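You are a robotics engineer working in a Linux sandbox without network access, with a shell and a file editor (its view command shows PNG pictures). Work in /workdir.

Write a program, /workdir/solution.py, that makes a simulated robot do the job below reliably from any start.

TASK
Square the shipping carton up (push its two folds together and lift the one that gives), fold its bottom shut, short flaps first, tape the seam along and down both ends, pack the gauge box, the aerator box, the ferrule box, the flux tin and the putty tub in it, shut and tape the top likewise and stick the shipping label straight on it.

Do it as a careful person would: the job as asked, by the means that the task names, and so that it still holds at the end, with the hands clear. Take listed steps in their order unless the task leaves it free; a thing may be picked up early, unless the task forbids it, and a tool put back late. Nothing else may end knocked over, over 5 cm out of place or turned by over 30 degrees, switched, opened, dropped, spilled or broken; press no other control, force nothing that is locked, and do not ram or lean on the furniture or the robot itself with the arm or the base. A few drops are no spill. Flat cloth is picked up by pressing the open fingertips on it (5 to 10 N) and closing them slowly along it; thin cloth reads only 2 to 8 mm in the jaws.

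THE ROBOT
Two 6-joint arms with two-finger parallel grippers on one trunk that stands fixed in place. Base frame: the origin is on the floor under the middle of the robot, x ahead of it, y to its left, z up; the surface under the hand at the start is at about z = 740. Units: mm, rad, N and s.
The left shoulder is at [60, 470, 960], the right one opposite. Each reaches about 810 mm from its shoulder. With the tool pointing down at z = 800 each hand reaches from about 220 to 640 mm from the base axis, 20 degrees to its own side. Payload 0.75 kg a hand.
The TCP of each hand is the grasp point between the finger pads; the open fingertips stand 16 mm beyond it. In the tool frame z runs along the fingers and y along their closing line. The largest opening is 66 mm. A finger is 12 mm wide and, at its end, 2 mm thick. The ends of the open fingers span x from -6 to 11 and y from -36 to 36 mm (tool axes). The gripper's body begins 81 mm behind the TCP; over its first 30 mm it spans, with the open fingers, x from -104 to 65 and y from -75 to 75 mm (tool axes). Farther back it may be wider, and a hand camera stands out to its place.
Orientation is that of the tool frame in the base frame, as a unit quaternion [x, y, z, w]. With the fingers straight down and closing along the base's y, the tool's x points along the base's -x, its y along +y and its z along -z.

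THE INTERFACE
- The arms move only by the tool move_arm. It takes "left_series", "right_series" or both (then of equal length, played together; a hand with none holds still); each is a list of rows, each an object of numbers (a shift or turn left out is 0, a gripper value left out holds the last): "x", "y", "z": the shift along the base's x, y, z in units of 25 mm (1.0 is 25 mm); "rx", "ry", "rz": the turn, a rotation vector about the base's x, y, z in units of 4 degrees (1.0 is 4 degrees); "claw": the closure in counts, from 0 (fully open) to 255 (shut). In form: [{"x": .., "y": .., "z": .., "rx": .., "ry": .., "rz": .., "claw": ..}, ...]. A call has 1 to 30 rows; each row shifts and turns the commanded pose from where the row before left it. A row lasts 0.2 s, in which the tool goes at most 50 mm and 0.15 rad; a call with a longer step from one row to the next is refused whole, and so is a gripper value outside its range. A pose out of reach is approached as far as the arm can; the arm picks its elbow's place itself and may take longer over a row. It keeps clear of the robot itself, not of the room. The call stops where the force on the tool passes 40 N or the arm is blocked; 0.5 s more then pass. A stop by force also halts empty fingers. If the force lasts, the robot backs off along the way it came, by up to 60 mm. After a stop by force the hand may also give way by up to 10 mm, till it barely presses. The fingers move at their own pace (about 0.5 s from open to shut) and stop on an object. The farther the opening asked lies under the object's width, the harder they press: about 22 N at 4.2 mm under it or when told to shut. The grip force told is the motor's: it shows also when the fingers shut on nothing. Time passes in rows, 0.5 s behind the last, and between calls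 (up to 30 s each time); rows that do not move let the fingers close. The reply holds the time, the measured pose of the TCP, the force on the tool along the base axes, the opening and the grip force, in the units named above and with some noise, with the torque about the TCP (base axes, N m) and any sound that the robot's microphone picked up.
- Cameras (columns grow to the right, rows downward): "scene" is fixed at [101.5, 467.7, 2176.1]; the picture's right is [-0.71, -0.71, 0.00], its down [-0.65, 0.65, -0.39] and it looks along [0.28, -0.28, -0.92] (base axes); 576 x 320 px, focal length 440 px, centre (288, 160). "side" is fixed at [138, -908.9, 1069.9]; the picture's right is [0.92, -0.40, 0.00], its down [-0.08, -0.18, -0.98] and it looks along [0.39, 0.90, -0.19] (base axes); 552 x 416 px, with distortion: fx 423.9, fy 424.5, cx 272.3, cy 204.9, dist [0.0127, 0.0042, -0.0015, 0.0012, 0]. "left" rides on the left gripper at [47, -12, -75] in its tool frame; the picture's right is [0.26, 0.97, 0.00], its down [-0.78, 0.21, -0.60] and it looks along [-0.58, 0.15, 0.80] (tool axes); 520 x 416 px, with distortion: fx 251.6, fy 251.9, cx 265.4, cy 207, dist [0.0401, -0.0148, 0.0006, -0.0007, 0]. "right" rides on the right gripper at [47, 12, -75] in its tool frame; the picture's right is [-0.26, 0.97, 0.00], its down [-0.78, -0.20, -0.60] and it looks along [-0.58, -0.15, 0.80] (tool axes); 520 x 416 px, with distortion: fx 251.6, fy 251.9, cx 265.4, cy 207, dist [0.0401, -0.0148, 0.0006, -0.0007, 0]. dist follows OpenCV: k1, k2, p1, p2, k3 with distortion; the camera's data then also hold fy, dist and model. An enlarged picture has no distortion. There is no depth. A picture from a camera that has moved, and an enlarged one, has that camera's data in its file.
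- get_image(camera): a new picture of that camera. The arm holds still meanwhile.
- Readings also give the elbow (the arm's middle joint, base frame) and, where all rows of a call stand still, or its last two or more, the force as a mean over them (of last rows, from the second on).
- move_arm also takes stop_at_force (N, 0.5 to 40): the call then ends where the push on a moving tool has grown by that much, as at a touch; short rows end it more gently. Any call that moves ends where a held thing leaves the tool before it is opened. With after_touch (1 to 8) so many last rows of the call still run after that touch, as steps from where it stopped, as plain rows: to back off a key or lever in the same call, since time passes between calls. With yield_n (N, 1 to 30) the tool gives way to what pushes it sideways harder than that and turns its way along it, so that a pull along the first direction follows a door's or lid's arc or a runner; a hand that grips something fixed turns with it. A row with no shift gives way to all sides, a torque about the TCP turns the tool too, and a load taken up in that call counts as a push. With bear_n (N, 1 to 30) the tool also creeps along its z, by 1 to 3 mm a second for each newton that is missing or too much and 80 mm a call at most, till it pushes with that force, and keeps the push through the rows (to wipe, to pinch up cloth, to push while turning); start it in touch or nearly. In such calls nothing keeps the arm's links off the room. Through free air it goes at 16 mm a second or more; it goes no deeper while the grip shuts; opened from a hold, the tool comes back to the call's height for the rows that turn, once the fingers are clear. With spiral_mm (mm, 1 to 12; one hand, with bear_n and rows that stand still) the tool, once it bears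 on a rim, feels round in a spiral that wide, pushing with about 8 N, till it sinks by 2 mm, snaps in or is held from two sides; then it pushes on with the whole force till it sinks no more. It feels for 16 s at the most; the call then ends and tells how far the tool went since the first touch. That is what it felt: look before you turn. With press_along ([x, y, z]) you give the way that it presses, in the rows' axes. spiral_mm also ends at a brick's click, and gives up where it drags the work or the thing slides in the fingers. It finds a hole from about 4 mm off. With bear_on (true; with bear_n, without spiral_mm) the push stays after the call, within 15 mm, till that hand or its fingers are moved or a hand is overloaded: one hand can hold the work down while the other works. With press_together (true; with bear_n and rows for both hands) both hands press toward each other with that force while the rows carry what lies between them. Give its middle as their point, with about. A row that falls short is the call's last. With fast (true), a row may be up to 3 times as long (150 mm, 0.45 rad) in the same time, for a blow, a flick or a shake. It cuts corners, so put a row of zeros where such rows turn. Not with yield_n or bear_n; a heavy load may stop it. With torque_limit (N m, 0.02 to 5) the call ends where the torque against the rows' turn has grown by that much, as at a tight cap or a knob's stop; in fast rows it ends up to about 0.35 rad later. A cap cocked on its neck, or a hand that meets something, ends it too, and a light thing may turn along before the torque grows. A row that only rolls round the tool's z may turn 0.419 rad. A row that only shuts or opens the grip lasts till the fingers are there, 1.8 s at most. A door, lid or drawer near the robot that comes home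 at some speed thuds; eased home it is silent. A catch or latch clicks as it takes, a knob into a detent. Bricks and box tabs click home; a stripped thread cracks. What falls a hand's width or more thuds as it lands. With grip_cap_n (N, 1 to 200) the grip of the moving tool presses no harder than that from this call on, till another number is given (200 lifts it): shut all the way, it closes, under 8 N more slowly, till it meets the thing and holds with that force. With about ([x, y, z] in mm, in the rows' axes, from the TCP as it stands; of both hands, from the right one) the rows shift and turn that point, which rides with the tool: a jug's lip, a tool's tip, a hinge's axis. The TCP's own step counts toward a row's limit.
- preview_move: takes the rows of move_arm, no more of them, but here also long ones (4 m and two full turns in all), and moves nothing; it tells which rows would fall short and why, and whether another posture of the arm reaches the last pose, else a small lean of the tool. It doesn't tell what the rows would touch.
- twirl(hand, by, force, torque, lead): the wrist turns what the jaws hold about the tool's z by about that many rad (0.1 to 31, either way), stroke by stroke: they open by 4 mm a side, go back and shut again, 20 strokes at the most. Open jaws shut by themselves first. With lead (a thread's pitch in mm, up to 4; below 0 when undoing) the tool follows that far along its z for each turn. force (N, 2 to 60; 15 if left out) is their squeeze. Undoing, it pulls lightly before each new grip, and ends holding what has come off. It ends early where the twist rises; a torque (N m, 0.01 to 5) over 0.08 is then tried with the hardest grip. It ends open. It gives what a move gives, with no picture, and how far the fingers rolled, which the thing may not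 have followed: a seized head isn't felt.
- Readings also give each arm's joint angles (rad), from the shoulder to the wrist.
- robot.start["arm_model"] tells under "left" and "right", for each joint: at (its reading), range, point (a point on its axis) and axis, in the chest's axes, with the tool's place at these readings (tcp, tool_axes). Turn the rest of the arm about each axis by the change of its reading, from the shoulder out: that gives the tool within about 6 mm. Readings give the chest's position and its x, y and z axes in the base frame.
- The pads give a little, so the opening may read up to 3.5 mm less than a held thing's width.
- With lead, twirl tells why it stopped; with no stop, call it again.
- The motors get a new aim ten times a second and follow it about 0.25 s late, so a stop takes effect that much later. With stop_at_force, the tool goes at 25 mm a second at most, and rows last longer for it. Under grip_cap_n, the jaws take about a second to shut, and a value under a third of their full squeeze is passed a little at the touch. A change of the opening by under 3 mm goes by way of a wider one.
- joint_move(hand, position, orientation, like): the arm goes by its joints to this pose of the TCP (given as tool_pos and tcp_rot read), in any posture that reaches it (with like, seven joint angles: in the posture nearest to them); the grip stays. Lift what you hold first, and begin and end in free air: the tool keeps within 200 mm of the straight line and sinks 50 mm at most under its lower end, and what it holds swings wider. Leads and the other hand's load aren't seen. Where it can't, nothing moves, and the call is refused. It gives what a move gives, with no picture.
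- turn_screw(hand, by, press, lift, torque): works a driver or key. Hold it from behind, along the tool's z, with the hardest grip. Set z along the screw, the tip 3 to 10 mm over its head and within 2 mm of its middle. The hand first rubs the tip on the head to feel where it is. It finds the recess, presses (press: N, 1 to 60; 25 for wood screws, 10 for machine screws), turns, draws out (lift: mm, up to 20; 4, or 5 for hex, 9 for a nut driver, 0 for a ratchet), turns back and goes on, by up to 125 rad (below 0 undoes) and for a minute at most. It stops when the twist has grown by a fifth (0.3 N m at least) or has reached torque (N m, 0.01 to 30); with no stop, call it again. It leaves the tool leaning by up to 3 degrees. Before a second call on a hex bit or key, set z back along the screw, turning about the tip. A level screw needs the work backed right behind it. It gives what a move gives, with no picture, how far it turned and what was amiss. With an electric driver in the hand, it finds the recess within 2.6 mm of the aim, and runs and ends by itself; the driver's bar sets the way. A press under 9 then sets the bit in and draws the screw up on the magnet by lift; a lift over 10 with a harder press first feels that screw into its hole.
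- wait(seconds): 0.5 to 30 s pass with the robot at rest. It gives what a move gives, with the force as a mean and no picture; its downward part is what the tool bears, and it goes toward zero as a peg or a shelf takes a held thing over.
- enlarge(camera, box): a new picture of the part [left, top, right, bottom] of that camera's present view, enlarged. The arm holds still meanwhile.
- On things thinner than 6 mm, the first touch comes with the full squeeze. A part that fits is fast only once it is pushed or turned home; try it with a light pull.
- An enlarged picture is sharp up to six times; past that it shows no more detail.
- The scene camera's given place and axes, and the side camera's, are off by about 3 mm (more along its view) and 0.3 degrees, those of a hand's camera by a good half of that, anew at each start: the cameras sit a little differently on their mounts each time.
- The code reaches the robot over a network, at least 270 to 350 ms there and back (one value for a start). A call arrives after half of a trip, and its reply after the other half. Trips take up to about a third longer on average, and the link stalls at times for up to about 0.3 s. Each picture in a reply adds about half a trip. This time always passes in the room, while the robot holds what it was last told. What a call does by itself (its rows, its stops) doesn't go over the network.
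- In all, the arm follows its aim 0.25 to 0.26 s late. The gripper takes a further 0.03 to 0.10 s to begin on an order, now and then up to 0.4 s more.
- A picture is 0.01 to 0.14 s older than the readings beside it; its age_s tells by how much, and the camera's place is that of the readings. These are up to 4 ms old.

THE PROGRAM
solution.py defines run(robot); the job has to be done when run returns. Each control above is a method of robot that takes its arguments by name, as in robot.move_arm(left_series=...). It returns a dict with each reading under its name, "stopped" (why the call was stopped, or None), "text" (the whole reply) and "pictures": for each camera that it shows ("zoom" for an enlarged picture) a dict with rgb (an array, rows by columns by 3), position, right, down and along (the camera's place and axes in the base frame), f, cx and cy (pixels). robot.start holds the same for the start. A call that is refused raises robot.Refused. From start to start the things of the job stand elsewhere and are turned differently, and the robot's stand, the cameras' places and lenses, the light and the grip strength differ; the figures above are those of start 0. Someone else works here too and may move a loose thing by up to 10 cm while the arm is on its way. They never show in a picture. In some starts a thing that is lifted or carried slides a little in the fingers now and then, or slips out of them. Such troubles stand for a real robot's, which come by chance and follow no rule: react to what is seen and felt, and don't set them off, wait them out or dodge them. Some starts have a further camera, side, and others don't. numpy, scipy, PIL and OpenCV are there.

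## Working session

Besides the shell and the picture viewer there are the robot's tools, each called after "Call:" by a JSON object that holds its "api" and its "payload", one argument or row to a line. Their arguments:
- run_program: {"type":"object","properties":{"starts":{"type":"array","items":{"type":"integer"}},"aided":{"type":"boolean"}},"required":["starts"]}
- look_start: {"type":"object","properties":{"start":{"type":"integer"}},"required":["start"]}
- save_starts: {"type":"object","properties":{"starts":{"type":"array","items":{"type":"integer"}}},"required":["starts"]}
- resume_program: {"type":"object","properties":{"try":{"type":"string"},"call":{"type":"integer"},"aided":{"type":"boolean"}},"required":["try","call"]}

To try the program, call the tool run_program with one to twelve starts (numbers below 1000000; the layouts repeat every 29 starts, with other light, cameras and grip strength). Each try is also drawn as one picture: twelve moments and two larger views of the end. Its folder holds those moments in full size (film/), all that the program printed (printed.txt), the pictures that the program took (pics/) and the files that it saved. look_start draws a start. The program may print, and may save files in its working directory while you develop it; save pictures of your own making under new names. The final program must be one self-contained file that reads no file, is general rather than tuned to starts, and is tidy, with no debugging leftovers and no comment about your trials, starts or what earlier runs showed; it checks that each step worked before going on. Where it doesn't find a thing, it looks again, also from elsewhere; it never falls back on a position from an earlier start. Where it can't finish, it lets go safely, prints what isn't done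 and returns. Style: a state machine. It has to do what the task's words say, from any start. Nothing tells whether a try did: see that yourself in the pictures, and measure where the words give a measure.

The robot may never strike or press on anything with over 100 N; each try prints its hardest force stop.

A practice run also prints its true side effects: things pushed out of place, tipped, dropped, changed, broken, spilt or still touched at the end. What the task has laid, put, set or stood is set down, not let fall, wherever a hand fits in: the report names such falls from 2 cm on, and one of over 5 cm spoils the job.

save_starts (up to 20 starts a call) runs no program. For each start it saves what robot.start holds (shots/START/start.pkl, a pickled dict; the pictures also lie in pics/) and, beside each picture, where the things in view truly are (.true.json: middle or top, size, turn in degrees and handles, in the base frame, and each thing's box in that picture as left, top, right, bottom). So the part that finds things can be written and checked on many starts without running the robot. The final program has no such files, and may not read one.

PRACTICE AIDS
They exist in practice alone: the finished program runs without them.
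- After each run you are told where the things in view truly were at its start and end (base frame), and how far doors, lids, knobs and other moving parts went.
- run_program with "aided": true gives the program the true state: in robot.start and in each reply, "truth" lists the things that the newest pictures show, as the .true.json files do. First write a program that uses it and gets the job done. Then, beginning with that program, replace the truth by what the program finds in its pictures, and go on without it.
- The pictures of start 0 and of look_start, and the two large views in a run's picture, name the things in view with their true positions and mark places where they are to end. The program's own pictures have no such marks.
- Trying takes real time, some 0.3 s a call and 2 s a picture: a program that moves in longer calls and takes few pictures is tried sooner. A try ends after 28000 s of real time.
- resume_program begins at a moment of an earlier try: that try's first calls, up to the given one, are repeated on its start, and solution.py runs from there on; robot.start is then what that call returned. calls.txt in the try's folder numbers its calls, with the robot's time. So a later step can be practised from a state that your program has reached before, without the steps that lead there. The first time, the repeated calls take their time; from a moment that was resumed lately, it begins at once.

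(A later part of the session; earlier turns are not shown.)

Call:
{"api": "run_program", "payload": {
  "starts": [122,134,142,145,146,149,150,153,154,155,156,157],
  "aided": true
}}

```text
start 122: the program ran to its end; ended at 1915 s after 823 calls; force stops 0; side effects: none; picture: runs/069_start122/film.png
truly, at the start (base frame, mm): shipping carton middle [425.0, 85.0, 742.0], turned -90.0 degrees; gauge box middle [303.0, 319.0, 758.0], turned -156.0 degrees; shipping carton inside top [380.0, 85.0, 828.0], turned -90.0 degrees; aerator box middle [304.0, 497.0, 755.0], turned 56.0 degrees; ferrule box middle [638.0, 124.0, 754.0], turned -123.0 degrees; flux tin middle [430.0, 446.0, 752.0], turned 71.0 degrees; putty tub middle [513.0, 296.0, 759.0], turned 10.0 degrees; shipping label middle [645.0, -275.0, 815.0], turned -90.0 degrees; shipping carton back bottom flap middle [331.0, -85.0, 752.0], turned to 0.0 degrees (shut 90.0, open 0.0); shipping carton back wall middle [425.0, -85.0, 752.0], turned to 178.0 degrees (shut 90.0, open 0.0); shipping carton front bottom flap middle [331.0, 85.0, 742.0], turned to 0.0 degrees (shut 90.0, open 0.0); shipping carton left bottom flap middle [335.0, 120.0, 749.0], turned to 0.0 degrees (shut 90.0, open 0.0); shipping carton left wall middle [425.0, 120.0, 749.0], turned to 2.0 degrees (shut 90.0, open 0.0); shipping carton back top flap middle [519.0, -85.0, 752.0], turned to 0.0 degrees (shut 90.0, open 0.0); shipping carton front top flap middle [519.0, 85.0, 742.0], turned to 0.0 degrees (shut 90.0, open 0.0); shipping carton left top flap middle [515.0, 120.0, 749.0], turned to 0.0 degrees (shut 90.0, open 0.0)
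truly, at the end (base frame, mm): shipping carton middle [363.0, -170.0, 792.0], turned 153.0 degrees; gauge box middle [380.0, -44.0, 765.0], turned -117.0 degrees; aerator box middle [444.0, -69.0, 761.0], turned 64.0 degrees; ferrule box middle [411.0, -134.0, 760.0], turned 65.0 degrees; flux tin middle [381.0, -43.0, 795.0], turned 104.0 degrees; putty tub middle [349.0, -108.0, 766.0], turned -108.0 degrees; shipping label middle [384.0, -125.0, 845.0], turned -117.0 degrees; red tape gun middle [439.0, -384.0, 769.0], turned 18.0 degrees; shipping carton front top flap middle [383.0, -132.0, 843.0], turned to 90.2 degrees (shut 90.0, open 0.0); shipping carton right top flap middle [331.0, -54.0, 839.0], turned to 89.9 degrees (shut 90.0, open 0.0); shipping carton left top flap middle [470.0, -130.0, 835.0], turned to 95.7 degrees (shut 90.0, open 0.0); shipping carton front bottom flap middle [383.0, -132.0, 742.0], turned to 90.0 degrees (shut 90.0, open 0.0); shipping carton right wall middle [292.0, -36.0, 792.0], turned to 87.8 degrees (shut 90.0, open 0.0); shipping carton back top flap middle [418.0, -52.0, 843.0], turned to 90.2 degrees (shut 90.0, open 0.0); shipping carton left wall middle [509.0, -148.0, 792.0], turned to 87.8 degrees (shut 90.0, open 0.0)
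truly, parts that move: shipping carton back bottom flap turns from 90 (shut) to 0 (open) degrees: 0 at the start, -2.5 to 90.7 on the way, 90 at the end; shipping carton back wall turns from 90 (shut) to 0 (open) degrees: 178 at the start, 45 to 178 on the way, 92.2 at the end; shipping carton front bottom flap turns from 90 (shut) to 0 (open) degrees: 0 at the start, -2.1 to 90.5 on the way, 90 at the end; shipping carton left bottom flap turns from 90 (shut) to 0 (open) degrees: 0 at the start, -18.2 to 154 on the way, 89.7 at the end; shipping carton left wall turns from 90 (shut) to 0 (open) degrees: 2 at the start, 2 to 135 on the way, 87.8 at the end; shipping carton back top flap turns from 90 (shut) to 0 (open) degrees: 0 at the start, -101.1 to 90.3 on the way, 90.2 at the end; shipping carton front top flap turns from 90 (shut) to 0 (open) degrees: 0 at the start, -103 to 90.4 on the way, 90.2 at the end; shipping carton left top flap turns from 90 (shut) to 0 (open) degrees: 0 at the start, 0 to 159.6 on the way, 95.7 at the end
pack: the fingers missed the ferrule box

start 134: the program ran to its end; ended at 2196 s after 932 calls; force stops 1, the hardest at 40 N; side effects: none; picture: runs/069_start134/film.png
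truly, at the start (base frame, mm): shipping carton middle [465.0, 8.0, 742.0], turned -96.0 degrees; gauge box middle [347.0, 232.0, 758.0], turned -14.0 degrees; shipping carton inside top [420.0, 13.0, 828.0], turned -96.0 degrees; aerator box middle [398.0, 384.0, 755.0], turned -115.0 degrees; ferrule box middle [450.0, 286.0, 754.0], turned 101.0 degrees; flux tin middle [625.0, 279.0, 752.0], turned -6.0 degrees; putty tub middle [608.0, 358.0, 759.0], turned -124.0 degrees; shipping label middle [695.0, -375.0, 815.0], turned -90.0 degrees; shipping carton back bottom flap middle [353.0, -151.0, 752.0], turned to 0.0 degrees (shut 90.0, open 0.0); shipping carton right bottom flap middle [353.0, -186.0, 745.0], turned to -0.0 degrees (shut 90.0, open 0.0); shipping carton front bottom flap middle [371.0, 18.0, 742.0], turned to 0.0 degrees (shut 90.0, open 0.0); shipping carton left bottom flap middle [379.0, 53.0, 749.0], turned to 0.0 degrees (shut 90.0, open 0.0); shipping carton left wall middle [468.0, 43.0, 749.0], turned to 2.0 degrees (shut 90.0, open 0.0); shipping carton back wall middle [446.0, -161.0, 752.0], turned to 178.0 degrees (shut 90.0, open 0.0); shipping carton left top flap middle [558.0, 33.0, 749.0], turned to 0.0 degrees (shut 90.0, open 0.0); shipping carton front top flap middle [558.0, -2.0, 742.0], turned to 0.0 degrees (shut 90.0, open 0.0)
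truly, at the end (base frame, mm): shipping carton middle [366.0, -169.0, 792.0], turned 152.0 degrees; gauge box middle [384.0, -44.0, 765.0], turned -119.0 degrees; shipping carton inside top [407.0, -92.0, 748.0], turned 152.0 degrees; aerator box middle [448.0, -67.0, 761.0], turned -117.0 degrees; ferrule box middle [410.0, -136.0, 760.0], turned 64.0 degrees; flux tin middle [386.0, -44.0, 795.0], turned 52.0 degrees; putty tub middle [351.0, -107.0, 766.0], turned 90.0 degrees; shipping label middle [386.0, -126.0, 845.0], turned -118.0 degrees; shipping carton front top flap middle [386.0, -131.0, 843.0], turned to 90.2 degrees (shut 90.0, open 0.0); red tape gun middle [492.0, -489.0, 769.0], turned 10.0 degrees; shipping carton right top flap middle [335.0, -52.0, 839.0], turned to 89.9 degrees (shut 90.0, open 0.0); shipping carton left top flap middle [473.0, -129.0, 835.0], turned to 95.2 degrees (shut 90.0, open 0.0); shipping carton front bottom flap middle [386.0, -131.0, 742.0], turned to 90.0 degrees (shut 90.0, open 0.0); shipping carton right wall middle [296.0, -33.0, 792.0], turned to 87.8 degrees (shut 90.0, open 0.0); shipping carton back top flap middle [422.0, -51.0, 843.0], turned to 90.1 degrees (shut 90.0, open 0.0); shipping carton left wall middle [512.0, -148.0, 792.0], turned to 87.8 degrees (shut 90.0, open 0.0)
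truly, parts that move: shipping carton back bottom flap turns from 90 (shut) to 0 (open) degrees: 0 at the start, -3.9 to 90.5 on the way, 90 at the end; shipping carton right bottom flap turns from 90 (shut) to 0 (open) degrees: -0 at the start, -13.6 to 163.9 on the way, 89.7 at the end; shipping carton front bottom flap turns from 90 (shut) to 0 (open) degrees: 0 at the start, -1.8 to 90.4 on the way, 90 at the end; shipping carton left bottom flap turns from 90 (shut) to 0 (open) degrees: 0 at the start, -18.5 to 157.2 on the way, 89.7 at the end; shipping carton left wall turns from 90 (shut) to 0 (open) degrees: 2 at the start, 2 to 135 on the way, 87.8 at the end; shipping carton back wall turns from 90 (shut) to 0 (open) degrees: 178 at the start, 45 to 178 on the way, 92.2 at the end; shipping carton left top flap turns from 90 (shut) to 0 (open) degrees: 0 at the start, -2.6 to 156.2 on the way, 95.2 at the end; shipping carton front top flap turns from 90 (shut) to 0 (open) degrees: 0 at the start, -101.2 to 90.4 on the way, 90.2 at the end
clear: the fingers missed the gauge box
square: a move was cut short: stopped in row 19 (right hand): the force on the tool passed its limit at 40 N (the readin
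square: the carton has slipped from under the fingers
square: the carton does not open
square: the carton has slipped from under the fingers

start 142: the program ran to its end; ended at 1569 s after 655 calls; force stops 0; side effects: none; picture: runs/069_start142/film.png
truly, at the start (base frame, mm): shipping carton middle [443.0, 22.0, 742.0], turned -84.0 degrees; gauge box middle [318.0, 185.0, 758.0], turned 18.0 degrees; shipping carton inside top [399.0, 17.0, 828.0], turned -84.0 degrees; aerator box middle [291.0, 348.0, 755.0], turned 81.0 degrees; ferrule box middle [480.0, 402.0, 754.0], turned 40.0 degrees; flux tin middle [379.0, 347.0, 752.0], turned -10.0 degrees; putty tub middle [464.0, 222.0, 759.0], turned 106.0 degrees; shipping label middle [661.0, -348.0, 815.0], turned -95.0 degrees; shipping carton back bottom flap middle [368.0, -157.0, 752.0], turned to 0.0 degrees (shut 90.0, open 0.0); shipping carton front bottom flap middle [350.0, 12.0, 742.0], turned to 0.0 degrees (shut 90.0, open 0.0); shipping carton left bottom flap middle [350.0, 47.0, 749.0], turned to 0.0 degrees (shut 90.0, open 0.0); shipping carton right bottom flap middle [375.0, -192.0, 745.0], turned to -0.0 degrees (shut 90.0, open 0.0); shipping carton back wall middle [461.0, -147.0, 752.0], turned to 178.0 degrees (shut 90.0, open 0.0); shipping carton left wall middle [440.0, 57.0, 749.0], turned to 2.0 degrees (shut 90.0, open 0.0); shipping carton right wall middle [465.0, -183.0, 745.0], turned to 2.0 degrees (shut 90.0, open 0.0); shipping carton back top flap middle [554.0, -138.0, 752.0], turned to 0.0 degrees (shut 90.0, open 0.0)
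truly, at the end (base frame, mm): shipping carton middle [353.0, -175.0, 792.0], turned 152.0 degrees; gauge box middle [370.0, -49.0, 765.0], turned -118.0 degrees; shipping carton inside top [393.0, -98.0, 748.0], turned 152.0 degrees; aerator box middle [434.0, -75.0, 761.0], turned 63.0 degrees; ferrule box middle [397.0, -142.0, 760.0], turned -117.0 degrees; flux tin middle [371.0, -49.0, 795.0], turned 52.0 degrees; putty tub middle [334.0, -118.0, 766.0], turned -15.0 degrees; shipping label middle [371.0, -133.0, 845.0], turned -118.0 degrees; shipping carton front top flap middle [373.0, -137.0, 843.0], turned to 90.2 degrees (shut 90.0, open 0.0); red tape gun middle [441.0, -491.0, 769.0], turned 10.0 degrees; shipping carton right top flap middle [322.0, -59.0, 839.0], turned to 89.9 degrees (shut 90.0, open 0.0); shipping carton left top flap middle [460.0, -135.0, 835.0], turned to 96.1 degrees (shut 90.0, open 0.0); shipping carton front bottom flap middle [373.0, -137.0, 742.0], turned to 90.0 degrees (shut 90.0, open 0.0); shipping carton back top flap middle [408.0, -57.0, 843.0], turned to 90.1 degrees (shut 90.0, open 0.0); shipping carton right wall middle [283.0, -40.0, 792.0], turned to 87.9 degrees (shut 90.0, open 0.0); shipping carton left wall middle [498.0, -154.0, 792.0], turned to 87.9 degrees (shut 90.0, open 0.0)
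truly, parts that move: shipping carton back bottom flap turns from 90 (shut) to 0 (open) degrees: 0 at the start, -3.4 to 90.6 on the way, 90 at the end; shipping carton front bottom flap turns from 90 (shut) to 0 (open) degrees: 0 at the start, -2.9 to 90.4 on the way, 90 at the end; shipping carton left bottom flap turns from 90 (shut) to 0 (open) degrees: 0 at the start, -19.7 to 155.2 on the way, 89.7 at the end; shipping carton right bottom flap turns from 90 (shut) to 0 (open) degrees: -0 at the start, -12.7 to 169.6 on the way, 89.7 at the end; shipping carton back wall turns from 90 (shut) to 0 (open) degrees: 178 at the start, 45 to 178 on the way, 92.1 at the end; shipping carton left wall turns from 90 (shut) to 0 (open) degrees: 2 at the start, 2 to 135 on the way, 87.9 at the end; shipping carton right wall turns from 90 (shut) to 0 (open) degrees: 2 at the start, 2 to 135 on the way, 87.9 at the end; shipping carton back top flap turns from 90 (shut) to 0 (open) degrees: 0 at the start, -100.5 to 90.3 on the way, 90.1 at the end

start 145: the program ran to its end; ended at 1577 s after 663 calls; force stops 1, the hardest at 40 N; side effects: none; picture: runs/069_start145/film.png
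truly, at the start (base frame, mm): shipping carton middle [379.0, 128.0, 742.0], turned -83.0 degrees; gauge box middle [425.0, 324.0, 758.0], turned -163.0 degrees; shipping carton inside top [334.0, 123.0, 828.0], turned -83.0 degrees; aerator box middle [403.0, 441.0, 755.0], turned 118.0 degrees; ferrule box middle [682.0, 136.0, 754.0], turned -167.0 degrees; flux tin middle [520.0, 387.0, 752.0], turned -3.0 degrees; putty tub middle [704.0, 331.0, 759.0], turned 142.0 degrees; shipping label middle [733.0, -315.0, 815.0], turned -121.0 degrees; shipping carton back bottom flap middle [306.0, -52.0, 752.0], turned to 0.0 degrees (shut 90.0, open 0.0); shipping carton back wall middle [399.0, -41.0, 752.0], turned to 178.0 degrees (shut 90.0, open 0.0); shipping carton right bottom flap middle [315.0, -86.0, 745.0], turned to -0.0 degrees (shut 90.0, open 0.0); shipping carton right wall middle [404.0, -76.0, 745.0], turned to 2.0 degrees (shut 90.0, open 0.0); shipping carton left wall middle [374.0, 163.0, 749.0], turned to 2.0 degrees (shut 90.0, open 0.0); shipping carton left top flap middle [464.0, 174.0, 749.0], turned to 0.0 degrees (shut 90.0, open 0.0); shipping carton back top flap middle [493.0, -29.0, 752.0], turned to 0.0 degrees (shut 90.0, open 0.0); shipping carton right top flap middle [493.0, -64.0, 745.0], turned to -0.0 degrees (shut 90.0, open 0.0)
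truly, at the end (base frame, mm): shipping carton middle [360.0, -165.0, 792.0], turned 152.0 degrees; gauge box middle [378.0, -39.0, 765.0], turned -118.0 degrees; aerator box middle [442.0, -64.0, 761.0], turned 62.0 degrees; ferrule box middle [407.0, -127.0, 760.0], turned 64.0 degrees; flux tin middle [378.0, -39.0, 795.0], turned 29.0 degrees; putty tub middle [343.0, -108.0, 766.0], turned 23.0 degrees; shipping label middle [380.0, -120.0, 845.0], turned -118.0 degrees; shipping carton front top flap middle [380.0, -127.0, 843.0], turned to 90.1 degrees (shut 90.0, open 0.0); red tape gun middle [497.0, -432.0, 769.0], turned 18.0 degrees; shipping carton right top flap middle [330.0, -49.0, 839.0], turned to 89.9 degrees (shut 90.0, open 0.0); shipping carton left top flap middle [467.0, -126.0, 835.0], turned to 96.1 degrees (shut 90.0, open 0.0); shipping carton front bottom flap middle [380.0, -127.0, 742.0], turned to 90.0 degrees (shut 90.0, open 0.0); shipping carton right wall middle [291.0, -29.0, 792.0], turned to 87.8 degrees (shut 90.0, open 0.0); shipping carton back top flap middle [416.0, -47.0, 843.0], turned to 90.1 degrees (shut 90.0, open 0.0); shipping carton left wall middle [506.0, -145.0, 792.0], turned to 87.8 degrees (shut 90.0, open 0.0)
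truly, parts that move: shipping carton back bottom flap turns from 90 (shut) to 0 (open) degrees: 0 at the start, -1.8 to 90.4 on the way, 90 at the end; shipping carton back wall turns from 90 (shut) to 0 (open) degrees: 178 at the start, 45 to 178 on the way, 92.2 at the end; shipping carton right bottom flap turns from 90 (shut) to 0 (open) degrees: -0 at the start, -13 to 158.3 on the way, 89.7 at the end; shipping carton right wall turns from 90 (shut) to 0 (open) degrees: 2 at the start, 2 to 135 on the way, 87.8 at the end; shipping carton left wall turns from 90 (shut) to 0 (open) degrees: 2 at the start, 2 to 135 on the way, 87.8 at the end; shipping carton left top flap turns from 90 (shut) to 0 (open) degrees: 0 at the start, 0 to 157.7 on the way, 96.1 at the end; shipping carton back top flap turns from 90 (shut) to 0 (open) degrees: 0 at the start, -102.2 to 90.3 on the way, 90.1 at the end; shipping carton right top flap turns from 90 (shut) to 0 (open) degrees: -0 at the start, -0 to 111 on the way, 89.9 at the end
slide: a move was cut short: stopped in row 4 (left hand): the force on the tool passed its limit at 40 N (the readings

start 146: the program ran to its end; ended at 1775 s after 732 calls; force stops 0; side effects: none; picture: runs/069_start146/film.png
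truly, at the start (base frame, mm): shipping carton middle [436.0, -150.0, 742.0], turned -62.0 degrees; gauge box middle [580.0, 297.0, 758.0], turned -95.0 degrees; shipping carton inside top [397.0, -171.0, 828.0], turned -62.0 degrees; aerator box middle [397.0, 50.0, 755.0], turned -95.0 degrees; ferrule box middle [575.0, 39.0, 754.0], turned 124.0 degrees; flux tin middle [665.0, 182.0, 752.0], turned 111.0 degrees; putty tub middle [486.0, 147.0, 759.0], turned 10.0 degrees; shipping label middle [740.0, -405.0, 815.0], turned -86.0 degrees; shipping carton left bottom flap middle [340.0, -161.0, 749.0], turned to 0.0 degrees (shut 90.0, open 0.0); shipping carton front bottom flap middle [353.0, -194.0, 742.0], turned to 0.0 degrees (shut 90.0, open 0.0); shipping carton left wall middle [420.0, -119.0, 749.0], turned to 2.0 degrees (shut 90.0, open 0.0); shipping carton left top flap middle [499.0, -77.0, 749.0], turned to 0.0 degrees (shut 90.0, open 0.0); shipping carton front top flap middle [519.0, -106.0, 742.0], turned to 0.0 degrees (shut 90.0, open 0.0); shipping carton back bottom flap middle [432.0, -344.0, 752.0], turned to 0.0 degrees (shut 90.0, open 0.0); shipping carton back wall middle [515.0, -300.0, 752.0], turned to 178.0 degrees (shut 90.0, open 0.0); shipping carton right bottom flap middle [452.0, -373.0, 745.0], turned to -0.0 degrees (shut 90.0, open 0.0)
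truly, at the end (base frame, mm): shipping carton middle [360.0, -175.0, 792.0], turned 152.0 degrees; gauge box middle [377.0, -52.0, 765.0], turned -118.0 degrees; aerator box middle [439.0, -77.0, 761.0], turned 61.0 degrees; ferrule box middle [409.0, -138.0, 760.0], turned 64.0 degrees; flux tin middle [377.0, -50.0, 795.0], turned 112.0 degrees; putty tub middle [344.0, -117.0, 766.0], turned -168.0 degrees; shipping label middle [382.0, -132.0, 845.0], turned -117.0 degrees; shipping carton front top flap middle [380.0, -137.0, 843.0], turned to 90.2 degrees (shut 90.0, open 0.0); shipping carton right top flap middle [329.0, -59.0, 839.0], turned to 89.9 degrees (shut 90.0, open 0.0); shipping carton left top flap middle [467.0, -135.0, 835.0], turned to 95.8 degrees (shut 90.0, open 0.0); shipping carton front bottom flap middle [380.0, -137.0, 742.0], turned to 90.0 degrees (shut 90.0, open 0.0); red tape gun middle [493.0, -546.0, 769.0], turned 10.0 degrees; shipping carton right wall middle [290.0, -40.0, 792.0], turned to 88.1 degrees (shut 90.0, open 0.0); shipping carton back top flap middle [416.0, -57.0, 843.0], turned to 90.1 degrees (shut 90.0, open 0.0); shipping carton left wall middle [506.0, -154.0, 792.0], turned to 88.1 degrees (shut 90.0, open 0.0); shipping carton right bottom flap middle [329.0, -59.0, 745.0], turned to 89.7 degrees (shut 90.0, open 0.0)
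truly, parts that move: shipping carton left bottom flap turns from 90 (shut) to 0 (open) degrees: 0 at the start, -18.4 to 155.4 on the way, 89.7 at the end; shipping carton front bottom flap turns from 90 (shut) to 0 (open) degrees: 0 at the start, -1.5 to 90.5 on the way, 90 at the end; shipping carton left wall turns from 90 (shut) to 0 (open) degrees: 2 at the start, 2 to 135 on the way, 88.1 at the end; shipping carton left top flap turns from 90 (shut) to 0 (open) degrees: 0 at the start, 0 to 158.1 on the way, 95.8 at the end; shipping carton front top flap turns from 90 (shut) to 0 (open) degrees: 0 at the start, -104.4 to 90.5 on the way, 90.2 at the end; shipping carton back bottom flap turns from 90 (shut) to 0 (open) degrees: 0 at the start, -2.3 to 90.5 on the way, 90 at the end; shipping carton back wall turns from 90 (shut) to 0 (open) degrees: 178 at the start, 45 to 178 on the way, 91.9 at the end; shipping carton right bottom flap turns from 90 (shut) to 0 (open) degrees: -0 at the start, -13.2 to 158.9 on the way, 89.7 at the end
square: the carton does not open
square: the carton does not open

start 149: the program ran to its end; ended at 1251 s after 500 calls; force stops 1, the hardest at 40 N; side effects: none; picture: runs/069_start149/film.png
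truly, at the start (base frame, mm): shipping carton middle [445.0, -24.0, 742.0], turned -98.0 degrees; gauge box middle [410.0, 257.0, 758.0], turned -125.0 degrees; shipping carton inside top [401.0, -18.0, 828.0], turned -98.0 degrees; aerator box middle [541.0, 210.0, 755.0], turned 96.0 degrees; ferrule box middle [617.0, 213.0, 754.0], turned -108.0 degrees; flux tin middle [386.0, 354.0, 752.0], turned 176.0 degrees; putty tub middle [562.0, 388.0, 759.0], turned 41.0 degrees; shipping label middle [764.0, -389.0, 815.0], turned -72.0 degrees; shipping carton back bottom flap middle [329.0, -179.0, 752.0], turned to 0.0 degrees (shut 90.0, open 0.0); shipping carton front bottom flap middle [352.0, -11.0, 742.0], turned to 0.0 degrees (shut 90.0, open 0.0); shipping carton right bottom flap middle [328.0, -215.0, 745.0], turned to -0.0 degrees (shut 90.0, open 0.0); shipping carton left bottom flap middle [361.0, 23.0, 749.0], turned to 0.0 degrees (shut 90.0, open 0.0); shipping carton back wall middle [422.0, -192.0, 752.0], turned to 178.0 degrees (shut 90.0, open 0.0); shipping carton left wall middle [450.0, 11.0, 749.0], turned to 2.0 degrees (shut 90.0, open 0.0); shipping carton back top flap middle [515.0, -205.0, 752.0], turned to 0.0 degrees (shut 90.0, open 0.0); shipping carton left top flap middle [539.0, -2.0, 749.0], turned to 0.0 degrees (shut 90.0, open 0.0)
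truly, at the end (base frame, mm): shipping carton middle [342.0, -126.0, 876.0], turned -35.0 degrees; gauge box middle [467.0, 462.0, 758.0], turned -89.0 degrees; shipping carton inside top [392.0, -55.0, 921.0], turned -35.0 degrees; aerator box middle [627.0, 418.0, 755.0], turned 90.0 degrees; ferrule box middle [319.0, 341.0, 754.0], turned -122.0 degrees; flux tin middle [387.0, 386.0, 752.0], turned 172.0 degrees; putty tub middle [562.0, 388.0, 759.0], turned 41.0 degrees; shipping label middle [764.0, -389.0, 815.0], turned -72.0 degrees; shipping carton front bottom flap middle [367.0, -91.0, 927.0], turned to 90.6 degrees (shut 90.0, open 0.0); shipping carton front top flap middle [343.0, -126.0, 783.0], turned to 1.0 degrees (shut 90.0, open 0.0); red tape gun middle [491.0, -487.0, 769.0], turned 17.0 degrees; shipping carton right bottom flap middle [456.0, -101.0, 918.0], turned to 96.7 degrees (shut 90.0, open 0.0); shipping carton right wall middle [492.0, -125.0, 876.0], turned to 90.3 degrees (shut 90.0, open 0.0); shipping carton left bottom flap middle [328.0, -9.0, 919.0], turned to 95.8 degrees (shut 90.0, open 0.0); shipping carton left wall middle [293.0, 15.0, 876.0], turned to 90.3 degrees (shut 90.0, open 0.0); shipping carton back bottom flap middle [417.0, -19.0, 927.0], turned to 90.6 degrees (shut 90.0, open 0.0)
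truly, parts that move: shipping carton back bottom flap turns from 90 (shut) to 0 (open) degrees: 0 at the start, -24.5 to 90.6 on the way, 90.6 at the end; shipping carton front bottom flap turns from 90 (shut) to 0 (open) degrees: 0 at the start, -42.5 to 90.6 on the way, 90.6 at the end; shipping carton right bottom flap turns from 90 (shut) to 0 (open) degrees: -0 at the start, -13.6 to 161 on the way, 96.7 at the end; shipping carton left bottom flap turns from 90 (shut) to 0 (open) degrees: 0 at the start, -18.4 to 158.6 on the way, 95.8 at the end; shipping carton back wall turns from 90 (shut) to 0 (open) degrees: 178 at the start, 45 to 178 on the way, 89.7 at the end; shipping carton left wall turns from 90 (shut) to 0 (open) degrees: 2 at the start, 2 to 135 on the way, 90.3 at the end; shipping carton back top flap turns from 90 (shut) to 0 (open) degrees: 0 at the start, -0.9 to 1.5 on the way, 0.8 at the end; shipping carton left top flap turns from 90 (shut) to 0 (open) degrees: 0 at the start, 0 to 0.6 on the way, 0.5 at the end
turn: the right arm has no good way to do the next move
turn: the right arm has no good way to do the next move
turn: the right arm has no good way to do the next move
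turn: the right arm has no good way to do the next move
turn: the right arm has no good way to do the next move
turn: the right arm has no good way to do the next move
Not done: packing the five items
Not done: folding its top
Not done: taping its top
Not done: sticking the label on

start 150: the program ran to its end; ended at 1749 s after 707 calls; force stops 1, the hardest at 40 N; side effects: none; picture: runs/069_start150/film.png
truly, at the start (base frame, mm): shipping carton middle [386.0, -5.0, 742.0], turned -81.0 degrees; gauge box middle [640.0, 77.0, 758.0], turned 161.0 degrees; shipping carton inside top [342.0, -12.0, 828.0], turned -81.0 degrees; aerator box middle [339.0, 270.0, 755.0], turned 48.0 degrees; ferrule box middle [490.0, 203.0, 754.0], turned 148.0 degrees; flux tin middle [441.0, 348.0, 752.0], turned 111.0 degrees; putty tub middle [606.0, 197.0, 759.0], turned 171.0 degrees; shipping label middle [670.0, -406.0, 815.0], turned -64.0 degrees; shipping carton back bottom flap middle [319.0, -187.0, 752.0], turned to 0.0 degrees (shut 90.0, open 0.0); shipping carton left wall middle [381.0, 30.0, 749.0], turned to 2.0 degrees (shut 90.0, open 0.0); shipping carton back wall middle [412.0, -173.0, 752.0], turned to 178.0 degrees (shut 90.0, open 0.0); shipping carton front bottom flap middle [293.0, -19.0, 742.0], turned to 0.0 degrees (shut 90.0, open 0.0); shipping carton left top flap middle [469.0, 44.0, 749.0], turned to 0.0 degrees (shut 90.0, open 0.0); shipping carton left bottom flap middle [292.0, 16.0, 749.0], turned to 0.0 degrees (shut 90.0, open 0.0); shipping carton back top flap middle [505.0, -158.0, 752.0], turned to 0.0 degrees (shut 90.0, open 0.0); shipping carton front top flap middle [479.0, 10.0, 742.0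], turned to 0.0 degrees (shut 90.0, open 0.0)
truly, at the end (base frame, mm): shipping carton middle [360.0, -173.0, 792.0], turned 153.0 degrees; gauge box middle [380.0, -44.0, 765.0], turned 62.0 degrees; aerator box middle [443.0, -72.0, 761.0], turned 64.0 degrees; ferrule box middle [406.0, -134.0, 760.0], turned -116.0 degrees; flux tin middle [379.0, -46.0, 795.0], turned 174.0 degrees; putty tub middle [344.0, -117.0, 766.0], turned 52.0 degrees; shipping label middle [380.0, -131.0, 845.0], turned -118.0 degrees; shipping carton front top flap middle [380.0, -134.0, 843.0], turned to 90.2 degrees (shut 90.0, open 0.0); red tape gun middle [445.0, -493.0, 769.0], turned 11.0 degrees; shipping carton right top flap middle [329.0, -58.0, 839.0], turned to 89.9 degrees (shut 90.0, open 0.0); shipping carton left top flap middle [468.0, -132.0, 836.0], turned to 94.6 degrees (shut 90.0, open 0.0); shipping carton front bottom flap middle [380.0, -134.0, 742.0], turned to 90.0 degrees (shut 90.0, open 0.0); shipping carton right wall middle [290.0, -39.0, 792.0], turned to 88.5 degrees (shut 90.0, open 0.0); shipping carton back top flap middle [416.0, -55.0, 843.0], turned to 90.1 degrees (shut 90.0, open 0.0); shipping carton left wall middle [506.0, -150.0, 792.0], turned to 88.5 degrees (shut 90.0, open 0.0); shipping carton left bottom flap middle [467.0, -132.0, 745.0], turned to 89.7 degrees (shut 90.0, open 0.0)
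truly, parts that move: shipping carton back bottom flap turns from 90 (shut) to 0 (open) degrees: 0 at the start, -2.8 to 90.5 on the way, 90 at the end; shipping carton left wall turns from 90 (shut) to 0 (open) degrees: 2 at the start, 2 to 135 on the way, 88.5 at the end; shipping carton back wall turns from 90 (shut) to 0 (open) degrees: 178 at the start, 45 to 178 on the way, 91.5 at the end; shipping carton front bottom flap turns from 90 (shut) to 0 (open) degrees: 0 at the start, -1.5 to 90.5 on the way, 90 at the end; shipping carton left top flap turns from 90 (shut) to 0 (open) degrees: 0 at the start, 0 to 156.7 on the way, 94.6 at the end; shipping carton left bottom flap turns from 90 (shut) to 0 (open) degrees: 0 at the start, -19.6 to 157.3 on the way, 89.7 at the end; shipping carton back top flap turns from 90 (shut) to 0 (open) degrees: 0 at the start, -103.4 to 90.3 on the way, 90.1 at the end; shipping carton front top flap turns from 90 (shut) to 0 (open) degrees: 0 at the start, -101.2 to 90.5 on the way, 90.2 at the end
slide: a move was cut short: stopped in row 5 (left hand): the force on the tool passed its limit at 40 N (the readings

start 153: the program ran to its end; ended at 1036 s after 427 calls; force stops 0; side effects: none; picture: runs/069_start153/film.png
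truly, at the start (base frame, mm): shipping carton middle [478.0, -64.0, 742.0], turned -100.0 degrees; gauge box middle [413.0, 167.0, 758.0], turned -170.0 degrees; shipping carton inside top [434.0, -56.0, 828.0], turned -100.0 degrees; aerator box middle [431.0, 379.0, 755.0], turned -165.0 degrees; ferrule box middle [511.0, 271.0, 754.0], turned 96.0 degrees; flux tin middle [609.0, 277.0, 752.0], turned -147.0 degrees; putty tub middle [645.0, 174.0, 759.0], turned 98.0 degrees; shipping label middle [708.0, -382.0, 815.0], turned -86.0 degrees; shipping carton left bottom flap middle [396.0, -13.0, 749.0], turned to 0.0 degrees (shut 90.0, open 0.0); shipping carton back bottom flap middle [355.0, -214.0, 752.0], turned to 0.0 degrees (shut 90.0, open 0.0); shipping carton left wall middle [484.0, -30.0, 749.0], turned to 2.0 degrees (shut 90.0, open 0.0); shipping carton front bottom flap middle [386.0, -47.0, 742.0], turned to 0.0 degrees (shut 90.0, open 0.0); shipping carton right bottom flap middle [352.0, -250.0, 745.0], turned to -0.0 degrees (shut 90.0, open 0.0); shipping carton back wall middle [447.0, -231.0, 752.0], turned to 178.0 degrees (shut 90.0, open 0.0); shipping carton left top flap middle [573.0, -46.0, 749.0], turned to 0.0 degrees (shut 90.0, open 0.0); shipping carton front top flap middle [570.0, -81.0, 742.0], turned to 0.0 degrees (shut 90.0, open 0.0)
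truly, at the end (base frame, mm): shipping carton middle [314.0, -136.0, 876.0], turned -34.0 degrees; gauge box middle [343.0, 407.0, 758.0], turned -90.0 degrees; shipping carton inside top [362.0, -63.0, 921.0], turned -34.0 degrees; aerator box middle [431.0, 379.0, 755.0], turned -165.0 degrees; ferrule box middle [351.0, 310.0, 754.0], turned 90.0 degrees; flux tin middle [609.0, 277.0, 752.0], turned -147.0 degrees; putty tub middle [416.0, 300.0, 759.0], turned -172.0 degrees; shipping label middle [708.0, -382.0, 815.0], turned -86.0 degrees; shipping carton front bottom flap middle [338.0, -100.0, 927.0], turned to 90.6 degrees (shut 90.0, open 0.0); shipping carton front top flap middle [314.0, -135.0, 783.0], turned to 1.0 degrees (shut 90.0, open 0.0); shipping carton right bottom flap middle [427.0, -107.0, 917.0], turned to 98.6 degrees (shut 90.0, open 0.0); red tape gun middle [499.0, -492.0, 769.0], turned 10.0 degrees; shipping carton right wall middle [463.0, -130.0, 876.0], turned to 90.4 degrees (shut 90.0, open 0.0); shipping carton left bottom flap middle [296.0, -19.0, 919.0], turned to 96.2 degrees (shut 90.0, open 0.0); shipping carton left wall middle [260.0, 5.0, 876.0], turned to 90.4 degrees (shut 90.0, open 0.0); shipping carton back bottom flap middle [385.0, -26.0, 927.0], turned to 90.6 degrees (shut 90.0, open 0.0)
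truly, parts that move: shipping carton left bottom flap turns from 90 (shut) to 0 (open) degrees: 0 at the start, -20.5 to 155.7 on the way, 96.2 at the end; shipping carton back bottom flap turns from 90 (shut) to 0 (open) degrees: 0 at the start, -3.6 to 90.6 on the way, 90.6 at the end; shipping carton left wall turns from 90 (shut) to 0 (open) degrees: 2 at the start, 2 to 135 on the way, 90.4 at the end; shipping carton front bottom flap turns from 90 (shut) to 0 (open) degrees: 0 at the start, -3.9 to 90.7 on the way, 90.6 at the end; shipping carton right bottom flap turns from 90 (shut) to 0 (open) degrees: -0 at the start, -13.5 to 162.7 on the way, 98.6 at the end; shipping carton back wall turns from 90 (shut) to 0 (open) degrees: 178 at the start, 45 to 178 on the way, 89.6 at the end; shipping carton left top flap turns from 90 (shut) to 0 (open) degrees: 0 at the start, 0 to 1.2 on the way, 1 at the end; shipping carton front top flap turns from 90 (shut) to 0 (open) degrees: 0 at the start, -0.7 to 3.3 on the way, 1 at the end
turn: the right arm has no good way to do the next move
turn: the right arm has no good way to do the next move
turn: the right arm has no good way to do the next move
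turn: the right arm has no good way to do the next move
turn: the right arm has no good way to do the next move
turn: the right arm has no good way to do the next move
Not done: packing the five items
Not done: folding its top
Not done: taping its top
Not done: sticking the label on

start 154: the program ran to its end; ended at 1847 s after 757 calls; force stops 0; side effects: none; picture: runs/069_start154/film.png
truly, at the start (base frame, mm): shipping carton middle [414.0, -94.0, 742.0], turned -96.0 degrees; gauge box middle [512.0, 193.0, 758.0], turned 1.0 degrees; shipping carton inside top [369.0, -90.0, 828.0], turned -96.0 degrees; aerator box middle [374.0, 309.0, 755.0], turned 62.0 degrees; ferrule box middle [340.0, 104.0, 754.0], turned 164.0 degrees; flux tin middle [611.0, -72.0, 752.0], turned -44.0 degrees; putty tub middle [505.0, 291.0, 759.0], turned -85.0 degrees; shipping label middle [676.0, -457.0, 815.0], turned -104.0 degrees; shipping carton back wall middle [396.0, -263.0, 752.0], turned to 178.0 degrees (shut 90.0, open 0.0); shipping carton back bottom flap middle [303.0, -253.0, 752.0], turned to 0.0 degrees (shut 90.0, open 0.0); shipping carton back top flap middle [489.0, -273.0, 752.0], turned to 0.0 degrees (shut 90.0, open 0.0); shipping carton front bottom flap middle [321.0, -84.0, 742.0], turned to 0.0 degrees (shut 90.0, open 0.0); shipping carton left wall middle [418.0, -59.0, 749.0], turned to 2.0 degrees (shut 90.0, open 0.0); shipping carton left bottom flap middle [328.0, -50.0, 749.0], turned to 0.0 degrees (shut 90.0, open 0.0); shipping carton front top flap middle [507.0, -104.0, 742.0], turned to 0.0 degrees (shut 90.0, open 0.0); shipping carton left top flap middle [507.0, -69.0, 749.0], turned to 0.0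 degrees (shut 90.0, open 0.0)
truly, at the end (base frame, mm): shipping carton middle [366.0, -175.0, 792.0], turned 154.0 degrees; gauge box middle [382.0, -49.0, 765.0], turned -117.0 degrees; shipping carton inside top [404.0, -97.0, 748.0], turned 154.0 degrees; aerator box middle [445.0, -74.0, 761.0], turned -114.0 degrees; ferrule box middle [412.0, -141.0, 760.0], turned -114.0 degrees; flux tin middle [383.0, -49.0, 795.0], turned 20.0 degrees; putty tub middle [349.0, -121.0, 766.0], turned 159.0 degrees; shipping label middle [392.0, -135.0, 845.0], turned -116.0 degrees; shipping carton front top flap middle [385.0, -136.0, 843.0], turned to 90.2 degrees (shut 90.0, open 0.0); red tape gun middle [446.0, -592.0, 769.0], turned 10.0 degrees; shipping carton right top flap middle [332.0, -60.0, 839.0], turned to 89.9 degrees (shut 90.0, open 0.0); shipping carton left top flap middle [472.0, -131.0, 836.0], turned to 94.1 degrees (shut 90.0, open 0.0); shipping carton front bottom flap middle [385.0, -136.0, 742.0], turned to 90.0 degrees (shut 90.0, open 0.0); shipping carton right wall middle [293.0, -42.0, 792.0], turned to 88.3 degrees (shut 90.0, open 0.0); shipping carton back top flap middle [419.0, -55.0, 843.0], turned to 90.1 degrees (shut 90.0, open 0.0); shipping carton left wall middle [511.0, -149.0, 792.0], turned to 88.3 degrees (shut 90.0, open 0.0)
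truly, parts that move: shipping carton back wall turns from 90 (shut) to 0 (open) degrees: 178 at the start, 45 to 178 on the way, 91.7 at the end; shipping carton back bottom flap turns from 90 (shut) to 0 (open) degrees: 0 at the start, -1.6 to 90.5 on the way, 90 at the end; shipping carton back top flap turns from 90 (shut) to 0 (open) degrees: 0 at the start, -104.2 to 90.3 on the way, 90.1 at the end; shipping carton front bottom flap turns from 90 (shut) to 0 (open) degrees: 0 at the start, -1.5 to 90.5 on the way, 90 at the end; shipping carton left wall turns from 90 (shut) to 0 (open) degrees: 2 at the start, 2 to 135 on the way, 88.3 at the end; shipping carton left bottom flap turns from 90 (shut) to 0 (open) degrees: 0 at the start, -21.5 to 156.6 on the way, 89.7 at the end; shipping carton front top flap turns from 90 (shut) to 0 (open) degrees: 0 at the start, -99.6 to 90.4 on the way, 90.2 at the end; shipping carton left top flap turns from 90 (shut) to 0 (open) degrees: 0 at the start, 0 to 154.6 on the way, 94.1 at the end

start 155: the program ran to its end; ended at 1743 s after 711 calls; force stops 0; side effects: none; picture: runs/069_start155/film.png
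truly, at the start (base frame, mm): shipping carton middle [425.0, -15.0, 742.0], turned -90.0 degrees; gauge box middle [327.0, 349.0, 758.0], turned 58.0 degrees; shipping carton inside top [380.0, -15.0, 828.0], turned -90.0 degrees; aerator box middle [602.0, 144.0, 755.0], turned -162.0 degrees; ferrule box middle [319.0, 196.0, 754.0], turned 95.0 degrees; flux tin middle [473.0, 355.0, 752.0], turned -165.0 degrees; putty tub middle [606.0, -27.0, 759.0], turned 12.0 degrees; shipping label middle [645.0, -375.0, 815.0], turned -90.0 degrees; shipping carton left bottom flap middle [335.0, 20.0, 749.0], turned to 0.0 degrees (shut 90.0, open 0.0); shipping carton left wall middle [425.0, 20.0, 749.0], turned to 2.0 degrees (shut 90.0, open 0.0); shipping carton front bottom flap middle [331.0, -15.0, 742.0], turned to 0.0 degrees (shut 90.0, open 0.0); red tape gun middle [444.0, -491.0, 769.0], turned 10.0 degrees; shipping carton left top flap middle [515.0, 20.0, 749.0], turned to 0.0 degrees (shut 90.0, open 0.0); shipping carton front top flap middle [519.0, -15.0, 742.0], turned to 0.0 degrees (shut 90.0, open 0.0)
truly, at the end (base frame, mm): shipping carton middle [361.0, -167.0, 792.0], turned 153.0 degrees; gauge box middle [379.0, -42.0, 765.0], turned 63.0 degrees; shipping carton inside top [401.0, -90.0, 748.0], turned 153.0 degrees; aerator box middle [442.0, -68.0, 761.0], turned -116.0 degrees; ferrule box middle [408.0, -134.0, 760.0], turned 64.0 degrees; flux tin middle [379.0, -43.0, 795.0], turned -103.0 degrees; putty tub middle [344.0, -109.0, 766.0], turned -135.0 degrees; shipping label middle [382.0, -124.0, 845.0], turned -117.0 degrees; shipping carton front top flap middle [381.0, -129.0, 843.0], turned to 90.2 degrees (shut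 90.0, open 0.0); red tape gun middle [447.0, -490.0, 769.0], turned 11.0 degrees; shipping carton right top flap middle [329.0, -52.0, 839.0], turned to 89.9 degrees (shut 90.0, open 0.0); shipping carton left top flap middle [468.0, -126.0, 836.0], turned to 93.9 degrees (shut 90.0, open 0.0); shipping carton front bottom flap middle [381.0, -129.0, 742.0], turned to 90.0 degrees (shut 90.0, open 0.0); shipping carton right wall middle [290.0, -33.0, 792.0], turned to 88.1 degrees (shut 90.0, open 0.0); shipping carton back top flap middle [416.0, -49.0, 843.0], turned to 90.1 degrees (shut 90.0, open 0.0); shipping carton left wall middle [507.0, -145.0, 792.0], turned to 88.1 degrees (shut 90.0, open 0.0)
truly, parts that move: shipping carton left bottom flap turns from 90 (shut) to 0 (open) degrees: 0 at the start, -18.5 to 158.3 on the way, 89.7 at the end; shipping carton left wall turns from 90 (shut) to 0 (open) degrees: 2 at the start, 2 to 135 on the way, 88.1 at the end; shipping carton front bottom flap turns from 90 (shut) to 0 (open) degrees: 0 at the start, -1.8 to 90.4 on the way, 90 at the end; shipping carton left top flap turns from 90 (shut) to 0 (open) degrees: 0 at the start, 0 to 155.5 on the way, 93.9 at the end; shipping carton front top flap turns from 90 (shut) to 0 (open) degrees: 0 at the start, -102.3 to 90.4 on the way, 90.2 at the end; shipping carton back bottom flap turns from 90 (shut) to 0 (open) degrees: 0 at the start, -3 to 90.6 on the way, 90 at the end; shipping carton back wall turns from 90 (shut) to 0 (open) degrees: 178 at the start, 45 to 178 on the way, 91.9 at the end; shipping carton back top flap turns from 90 (shut) to 0 (open) degrees: 0 at the start, -102.9 to 90.3 on the way, 90.1 at the end

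start 156: the program ran to its end; ended at 1655 s after 718 calls; force stops 0; side effects: none; picture: runs/069_start156/film.png
truly, at the start (base frame, mm): shipping carton middle [456.0, -42.0, 742.0], turned -118.0 degrees; gauge box middle [390.0, 206.0, 758.0], turned 63.0 degrees; shipping carton inside top [417.0, -22.0, 828.0], turned -118.0 degrees; aerator box middle [433.0, 336.0, 755.0], turned -32.0 degrees; ferrule box middle [336.0, 312.0, 754.0], turned -98.0 degrees; flux tin middle [633.0, 77.0, 752.0], turned 6.0 degrees; putty tub middle [628.0, 190.0, 759.0], turned -93.0 degrees; shipping label middle [679.0, -358.0, 815.0], turned -102.0 degrees; shipping carton back bottom flap middle [294.0, -149.0, 752.0], turned to 0.0 degrees (shut 90.0, open 0.0); shipping carton back wall middle [377.0, -193.0, 752.0], turned to 178.0 degrees (shut 90.0, open 0.0); shipping carton right bottom flap middle [281.0, -182.0, 745.0], turned to -0.0 degrees (shut 90.0, open 0.0); shipping carton front bottom flap middle [373.0, 1.0, 742.0], turned to 0.0 degrees (shut 90.0, open 0.0); shipping carton back top flap middle [460.0, -236.0, 752.0], turned to 0.0 degrees (shut 90.0, open 0.0); shipping carton left bottom flap middle [393.0, 31.0, 749.0], turned to 0.0 degrees (shut 90.0, open 0.0); shipping carton left wall middle [472.0, -11.0, 749.0], turned to 2.0 degrees (shut 90.0, open 0.0); shipping carton front top flap middle [539.0, -86.0, 742.0], turned to 0.0 degrees (shut 90.0, open 0.0)
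truly, at the end (base frame, mm): shipping carton middle [357.0, -165.0, 792.0], turned 152.0 degrees; gauge box middle [378.0, -37.0, 765.0], turned 62.0 degrees; shipping carton inside top [398.0, -89.0, 748.0], turned 152.0 degrees; aerator box middle [442.0, -65.0, 762.0], turned -118.0 degrees; ferrule box middle [405.0, -126.0, 760.0], turned -116.0 degrees; flux tin middle [378.0, -37.0, 795.0], turned 68.0 degrees; putty tub middle [342.0, -105.0, 766.0], turned 117.0 degrees; shipping label middle [378.0, -122.0, 845.0], turned -118.0 degrees; shipping carton front top flap middle [378.0, -127.0, 843.0], turned to 90.2 degrees (shut 90.0, open 0.0); red tape gun middle [445.0, -491.0, 769.0], turned 10.0 degrees; shipping carton right top flap middle [327.0, -49.0, 839.0], turned to 89.9 degrees (shut 90.0, open 0.0); shipping carton left top flap middle [465.0, -126.0, 835.0], turned to 95.2 degrees (shut 90.0, open 0.0); shipping carton front bottom flap middle [378.0, -127.0, 742.0], turned to 90.0 degrees (shut 90.0, open 0.0); shipping carton right wall middle [288.0, -30.0, 792.0], turned to 88.1 degrees (shut 90.0, open 0.0); shipping carton back top flap middle [414.0, -48.0, 843.0], turned to 90.1 degrees (shut 90.0, open 0.0); shipping carton left wall middle [503.0, -145.0, 792.0], turned to 88.1 degrees (shut 90.0, open 0.0)
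truly, parts that move: shipping carton back bottom flap turns from 90 (shut) to 0 (open) degrees: 0 at the start, -1.3 to 90.4 on the way, 90 at the end; shipping carton back wall turns from 90 (shut) to 0 (open) degrees: 178 at the start, 45 to 178 on the way, 91.9 at the end; shipping carton right bottom flap turns from 90 (shut) to 0 (open) degrees: -0 at the start, -12.9 to 161.4 on the way, 89.7 at the end; shipping carton front bottom flap turns from 90 (shut) to 0 (open) degrees: 0 at the start, -0.4 to 90.4 on the way, 90 at the end; shipping carton back top flap turns from 90 (shut) to 0 (open) degrees: 0 at the start, -101.6 to 90.3 on the way, 90.1 at the end; shipping carton left bottom flap turns from 90 (shut) to 0 (open) degrees: 0 at the start, -17.3 to 154.8 on the way, 89.7 at the end; shipping carton left wall turns from 90 (shut) to 0 (open) degrees: 2 at the start, 2 to 135 on the way, 88.1 at the end; shipping carton front top flap turns from 90 (shut) to 0 (open) degrees: 0 at the start, -104.2 to 90.4 on the way, 90.2 at the end
clear: the fingers missed the flux tin
stow_gun: a move was cut short: stopped in row 1 (right hand): the held thing left the tool; the commanded pose is now the

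start 157: the program ran to its end; ended at 2688 s after 1681 calls; force stops 0; side effects: none; picture: runs/069_start157/film.png
truly, at the start (base frame, mm): shipping carton middle [383.0, -56.0, 742.0], turned -64.0 degrees; gauge box middle [390.0, 231.0, 758.0], turned -116.0 degrees; shipping carton inside top [343.0, -76.0, 828.0], turned -64.0 degrees; aerator box middle [499.0, 333.0, 755.0], turned 77.0 degrees; ferrule box middle [611.0, 237.0, 754.0], turned 39.0 degrees; flux tin middle [353.0, 342.0, 752.0], turned 116.0 degrees; putty tub middle [484.0, 213.0, 759.0], turned -154.0 degrees; shipping label middle [718.0, -409.0, 815.0], turned -83.0 degrees; shipping carton left top flap middle [448.0, 15.0, 749.0], turned to 0.0 degrees (shut 90.0, open 0.0); shipping carton left bottom flap middle [287.0, -64.0, 749.0], turned to 0.0 degrees (shut 90.0, open 0.0); shipping carton left wall middle [367.0, -24.0, 749.0], turned to 2.0 degrees (shut 90.0, open 0.0); shipping carton front bottom flap middle [299.0, -97.0, 742.0], turned to 0.0 degrees (shut 90.0, open 0.0); shipping carton front top flap middle [467.0, -15.0, 742.0], turned to 0.0 degrees (shut 90.0, open 0.0); shipping carton back bottom flap middle [373.0, -250.0, 752.0], turned to 0.0 degrees (shut 90.0, open 0.0); shipping carton back wall middle [458.0, -209.0, 752.0], turned to 178.0 degrees (shut 90.0, open 0.0); shipping carton back top flap middle [542.0, -167.0, 752.0], turned to 0.0 degrees (shut 90.0, open 0.0)
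truly, at the end (base frame, mm): shipping carton middle [497.0, 195.0, 742.0], turned -90.0 degrees; gauge box middle [436.0, 149.0, 771.0], turned -127.0 degrees; shipping carton inside top [452.0, 195.0, 828.0], turned -90.0 degrees; aerator box middle [450.0, 79.0, 768.0], turned 46.0 degrees; ferrule box middle [582.0, 359.0, 754.0], turned 90.0 degrees; flux tin middle [353.0, 351.0, 752.0], turned 117.0 degrees; putty tub middle [588.0, 420.0, 759.0], turned -50.0 degrees; shipping label middle [718.0, -409.0, 815.0], turned -83.0 degrees; shipping carton left bottom flap middle [406.0, 229.0, 748.0], turned to 0.3 degrees (shut 90.0, open 0.0); red tape gun middle [444.0, -541.0, 769.0], turned 10.0 degrees; shipping carton front bottom flap middle [403.0, 194.0, 742.0], turned to 0.0 degrees (shut 90.0, open 0.0); shipping carton left wall middle [496.0, 230.0, 749.0], turned to 2.0 degrees (shut 90.0, open 0.0)
truly, parts that move: shipping carton left top flap turns from 90 (shut) to 0 (open) degrees: 0 at the start, 0 to 0.4 on the way, 0.1 at the end; shipping carton left bottom flap turns from 90 (shut) to 0 (open) degrees: 0 at the start, 0 to 0.4 on the way, 0.3 at the end; shipping carton left wall turns from 90 (shut) to 0 (open) degrees: 2 at the start, 2 to 82.2 on the way, 2 at the end; shipping carton front bottom flap turns from 90 (shut) to 0 (open) degrees: 0 at the start, 0 to 0.3 on the way, 0 at the end; shipping carton front top flap turns from 90 (shut) to 0 (open) degrees: 0 at the start, 0 to 1 on the way, 0.1 at the end; shipping carton back bottom flap turns from 90 (shut) to 0 (open) degrees: 0 at the start, 0 to 0.4 on the way, 0.4 at the end; shipping carton back wall turns from 90 (shut) to 0 (open) degrees: 178 at the start, 97.8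 to 178 on the way, 178 at the end; shipping carton back top flap turns from 90 (shut) to 0 (open) degrees: 0 at the start, 0 to 0.1 on the way, 0.1 at the end
clear: a move was cut short: stopped in row 5 (left hand): the held thing left the tool; the commanded pose is now the 
clear: the fingers missed the gauge box
clear: the items do not stay where they are put
clear: the items do not stay where they are put
clear: the items do not stay where they are put
clear: a move was cut short: stopped in row 5 (left hand): the held thing left the tool; the commanded pose is now the 
clear: the fingers missed the gauge box
clear: the items do not stay where they are put
clear: the items do not stay where they are put
Not done: squaring the carton up
Not done: folding its bottom
Not done: taping its bottom
Not done: packing the five items
Not done: folding its top
Not done: taping its top
Not done: sticking the label on
```

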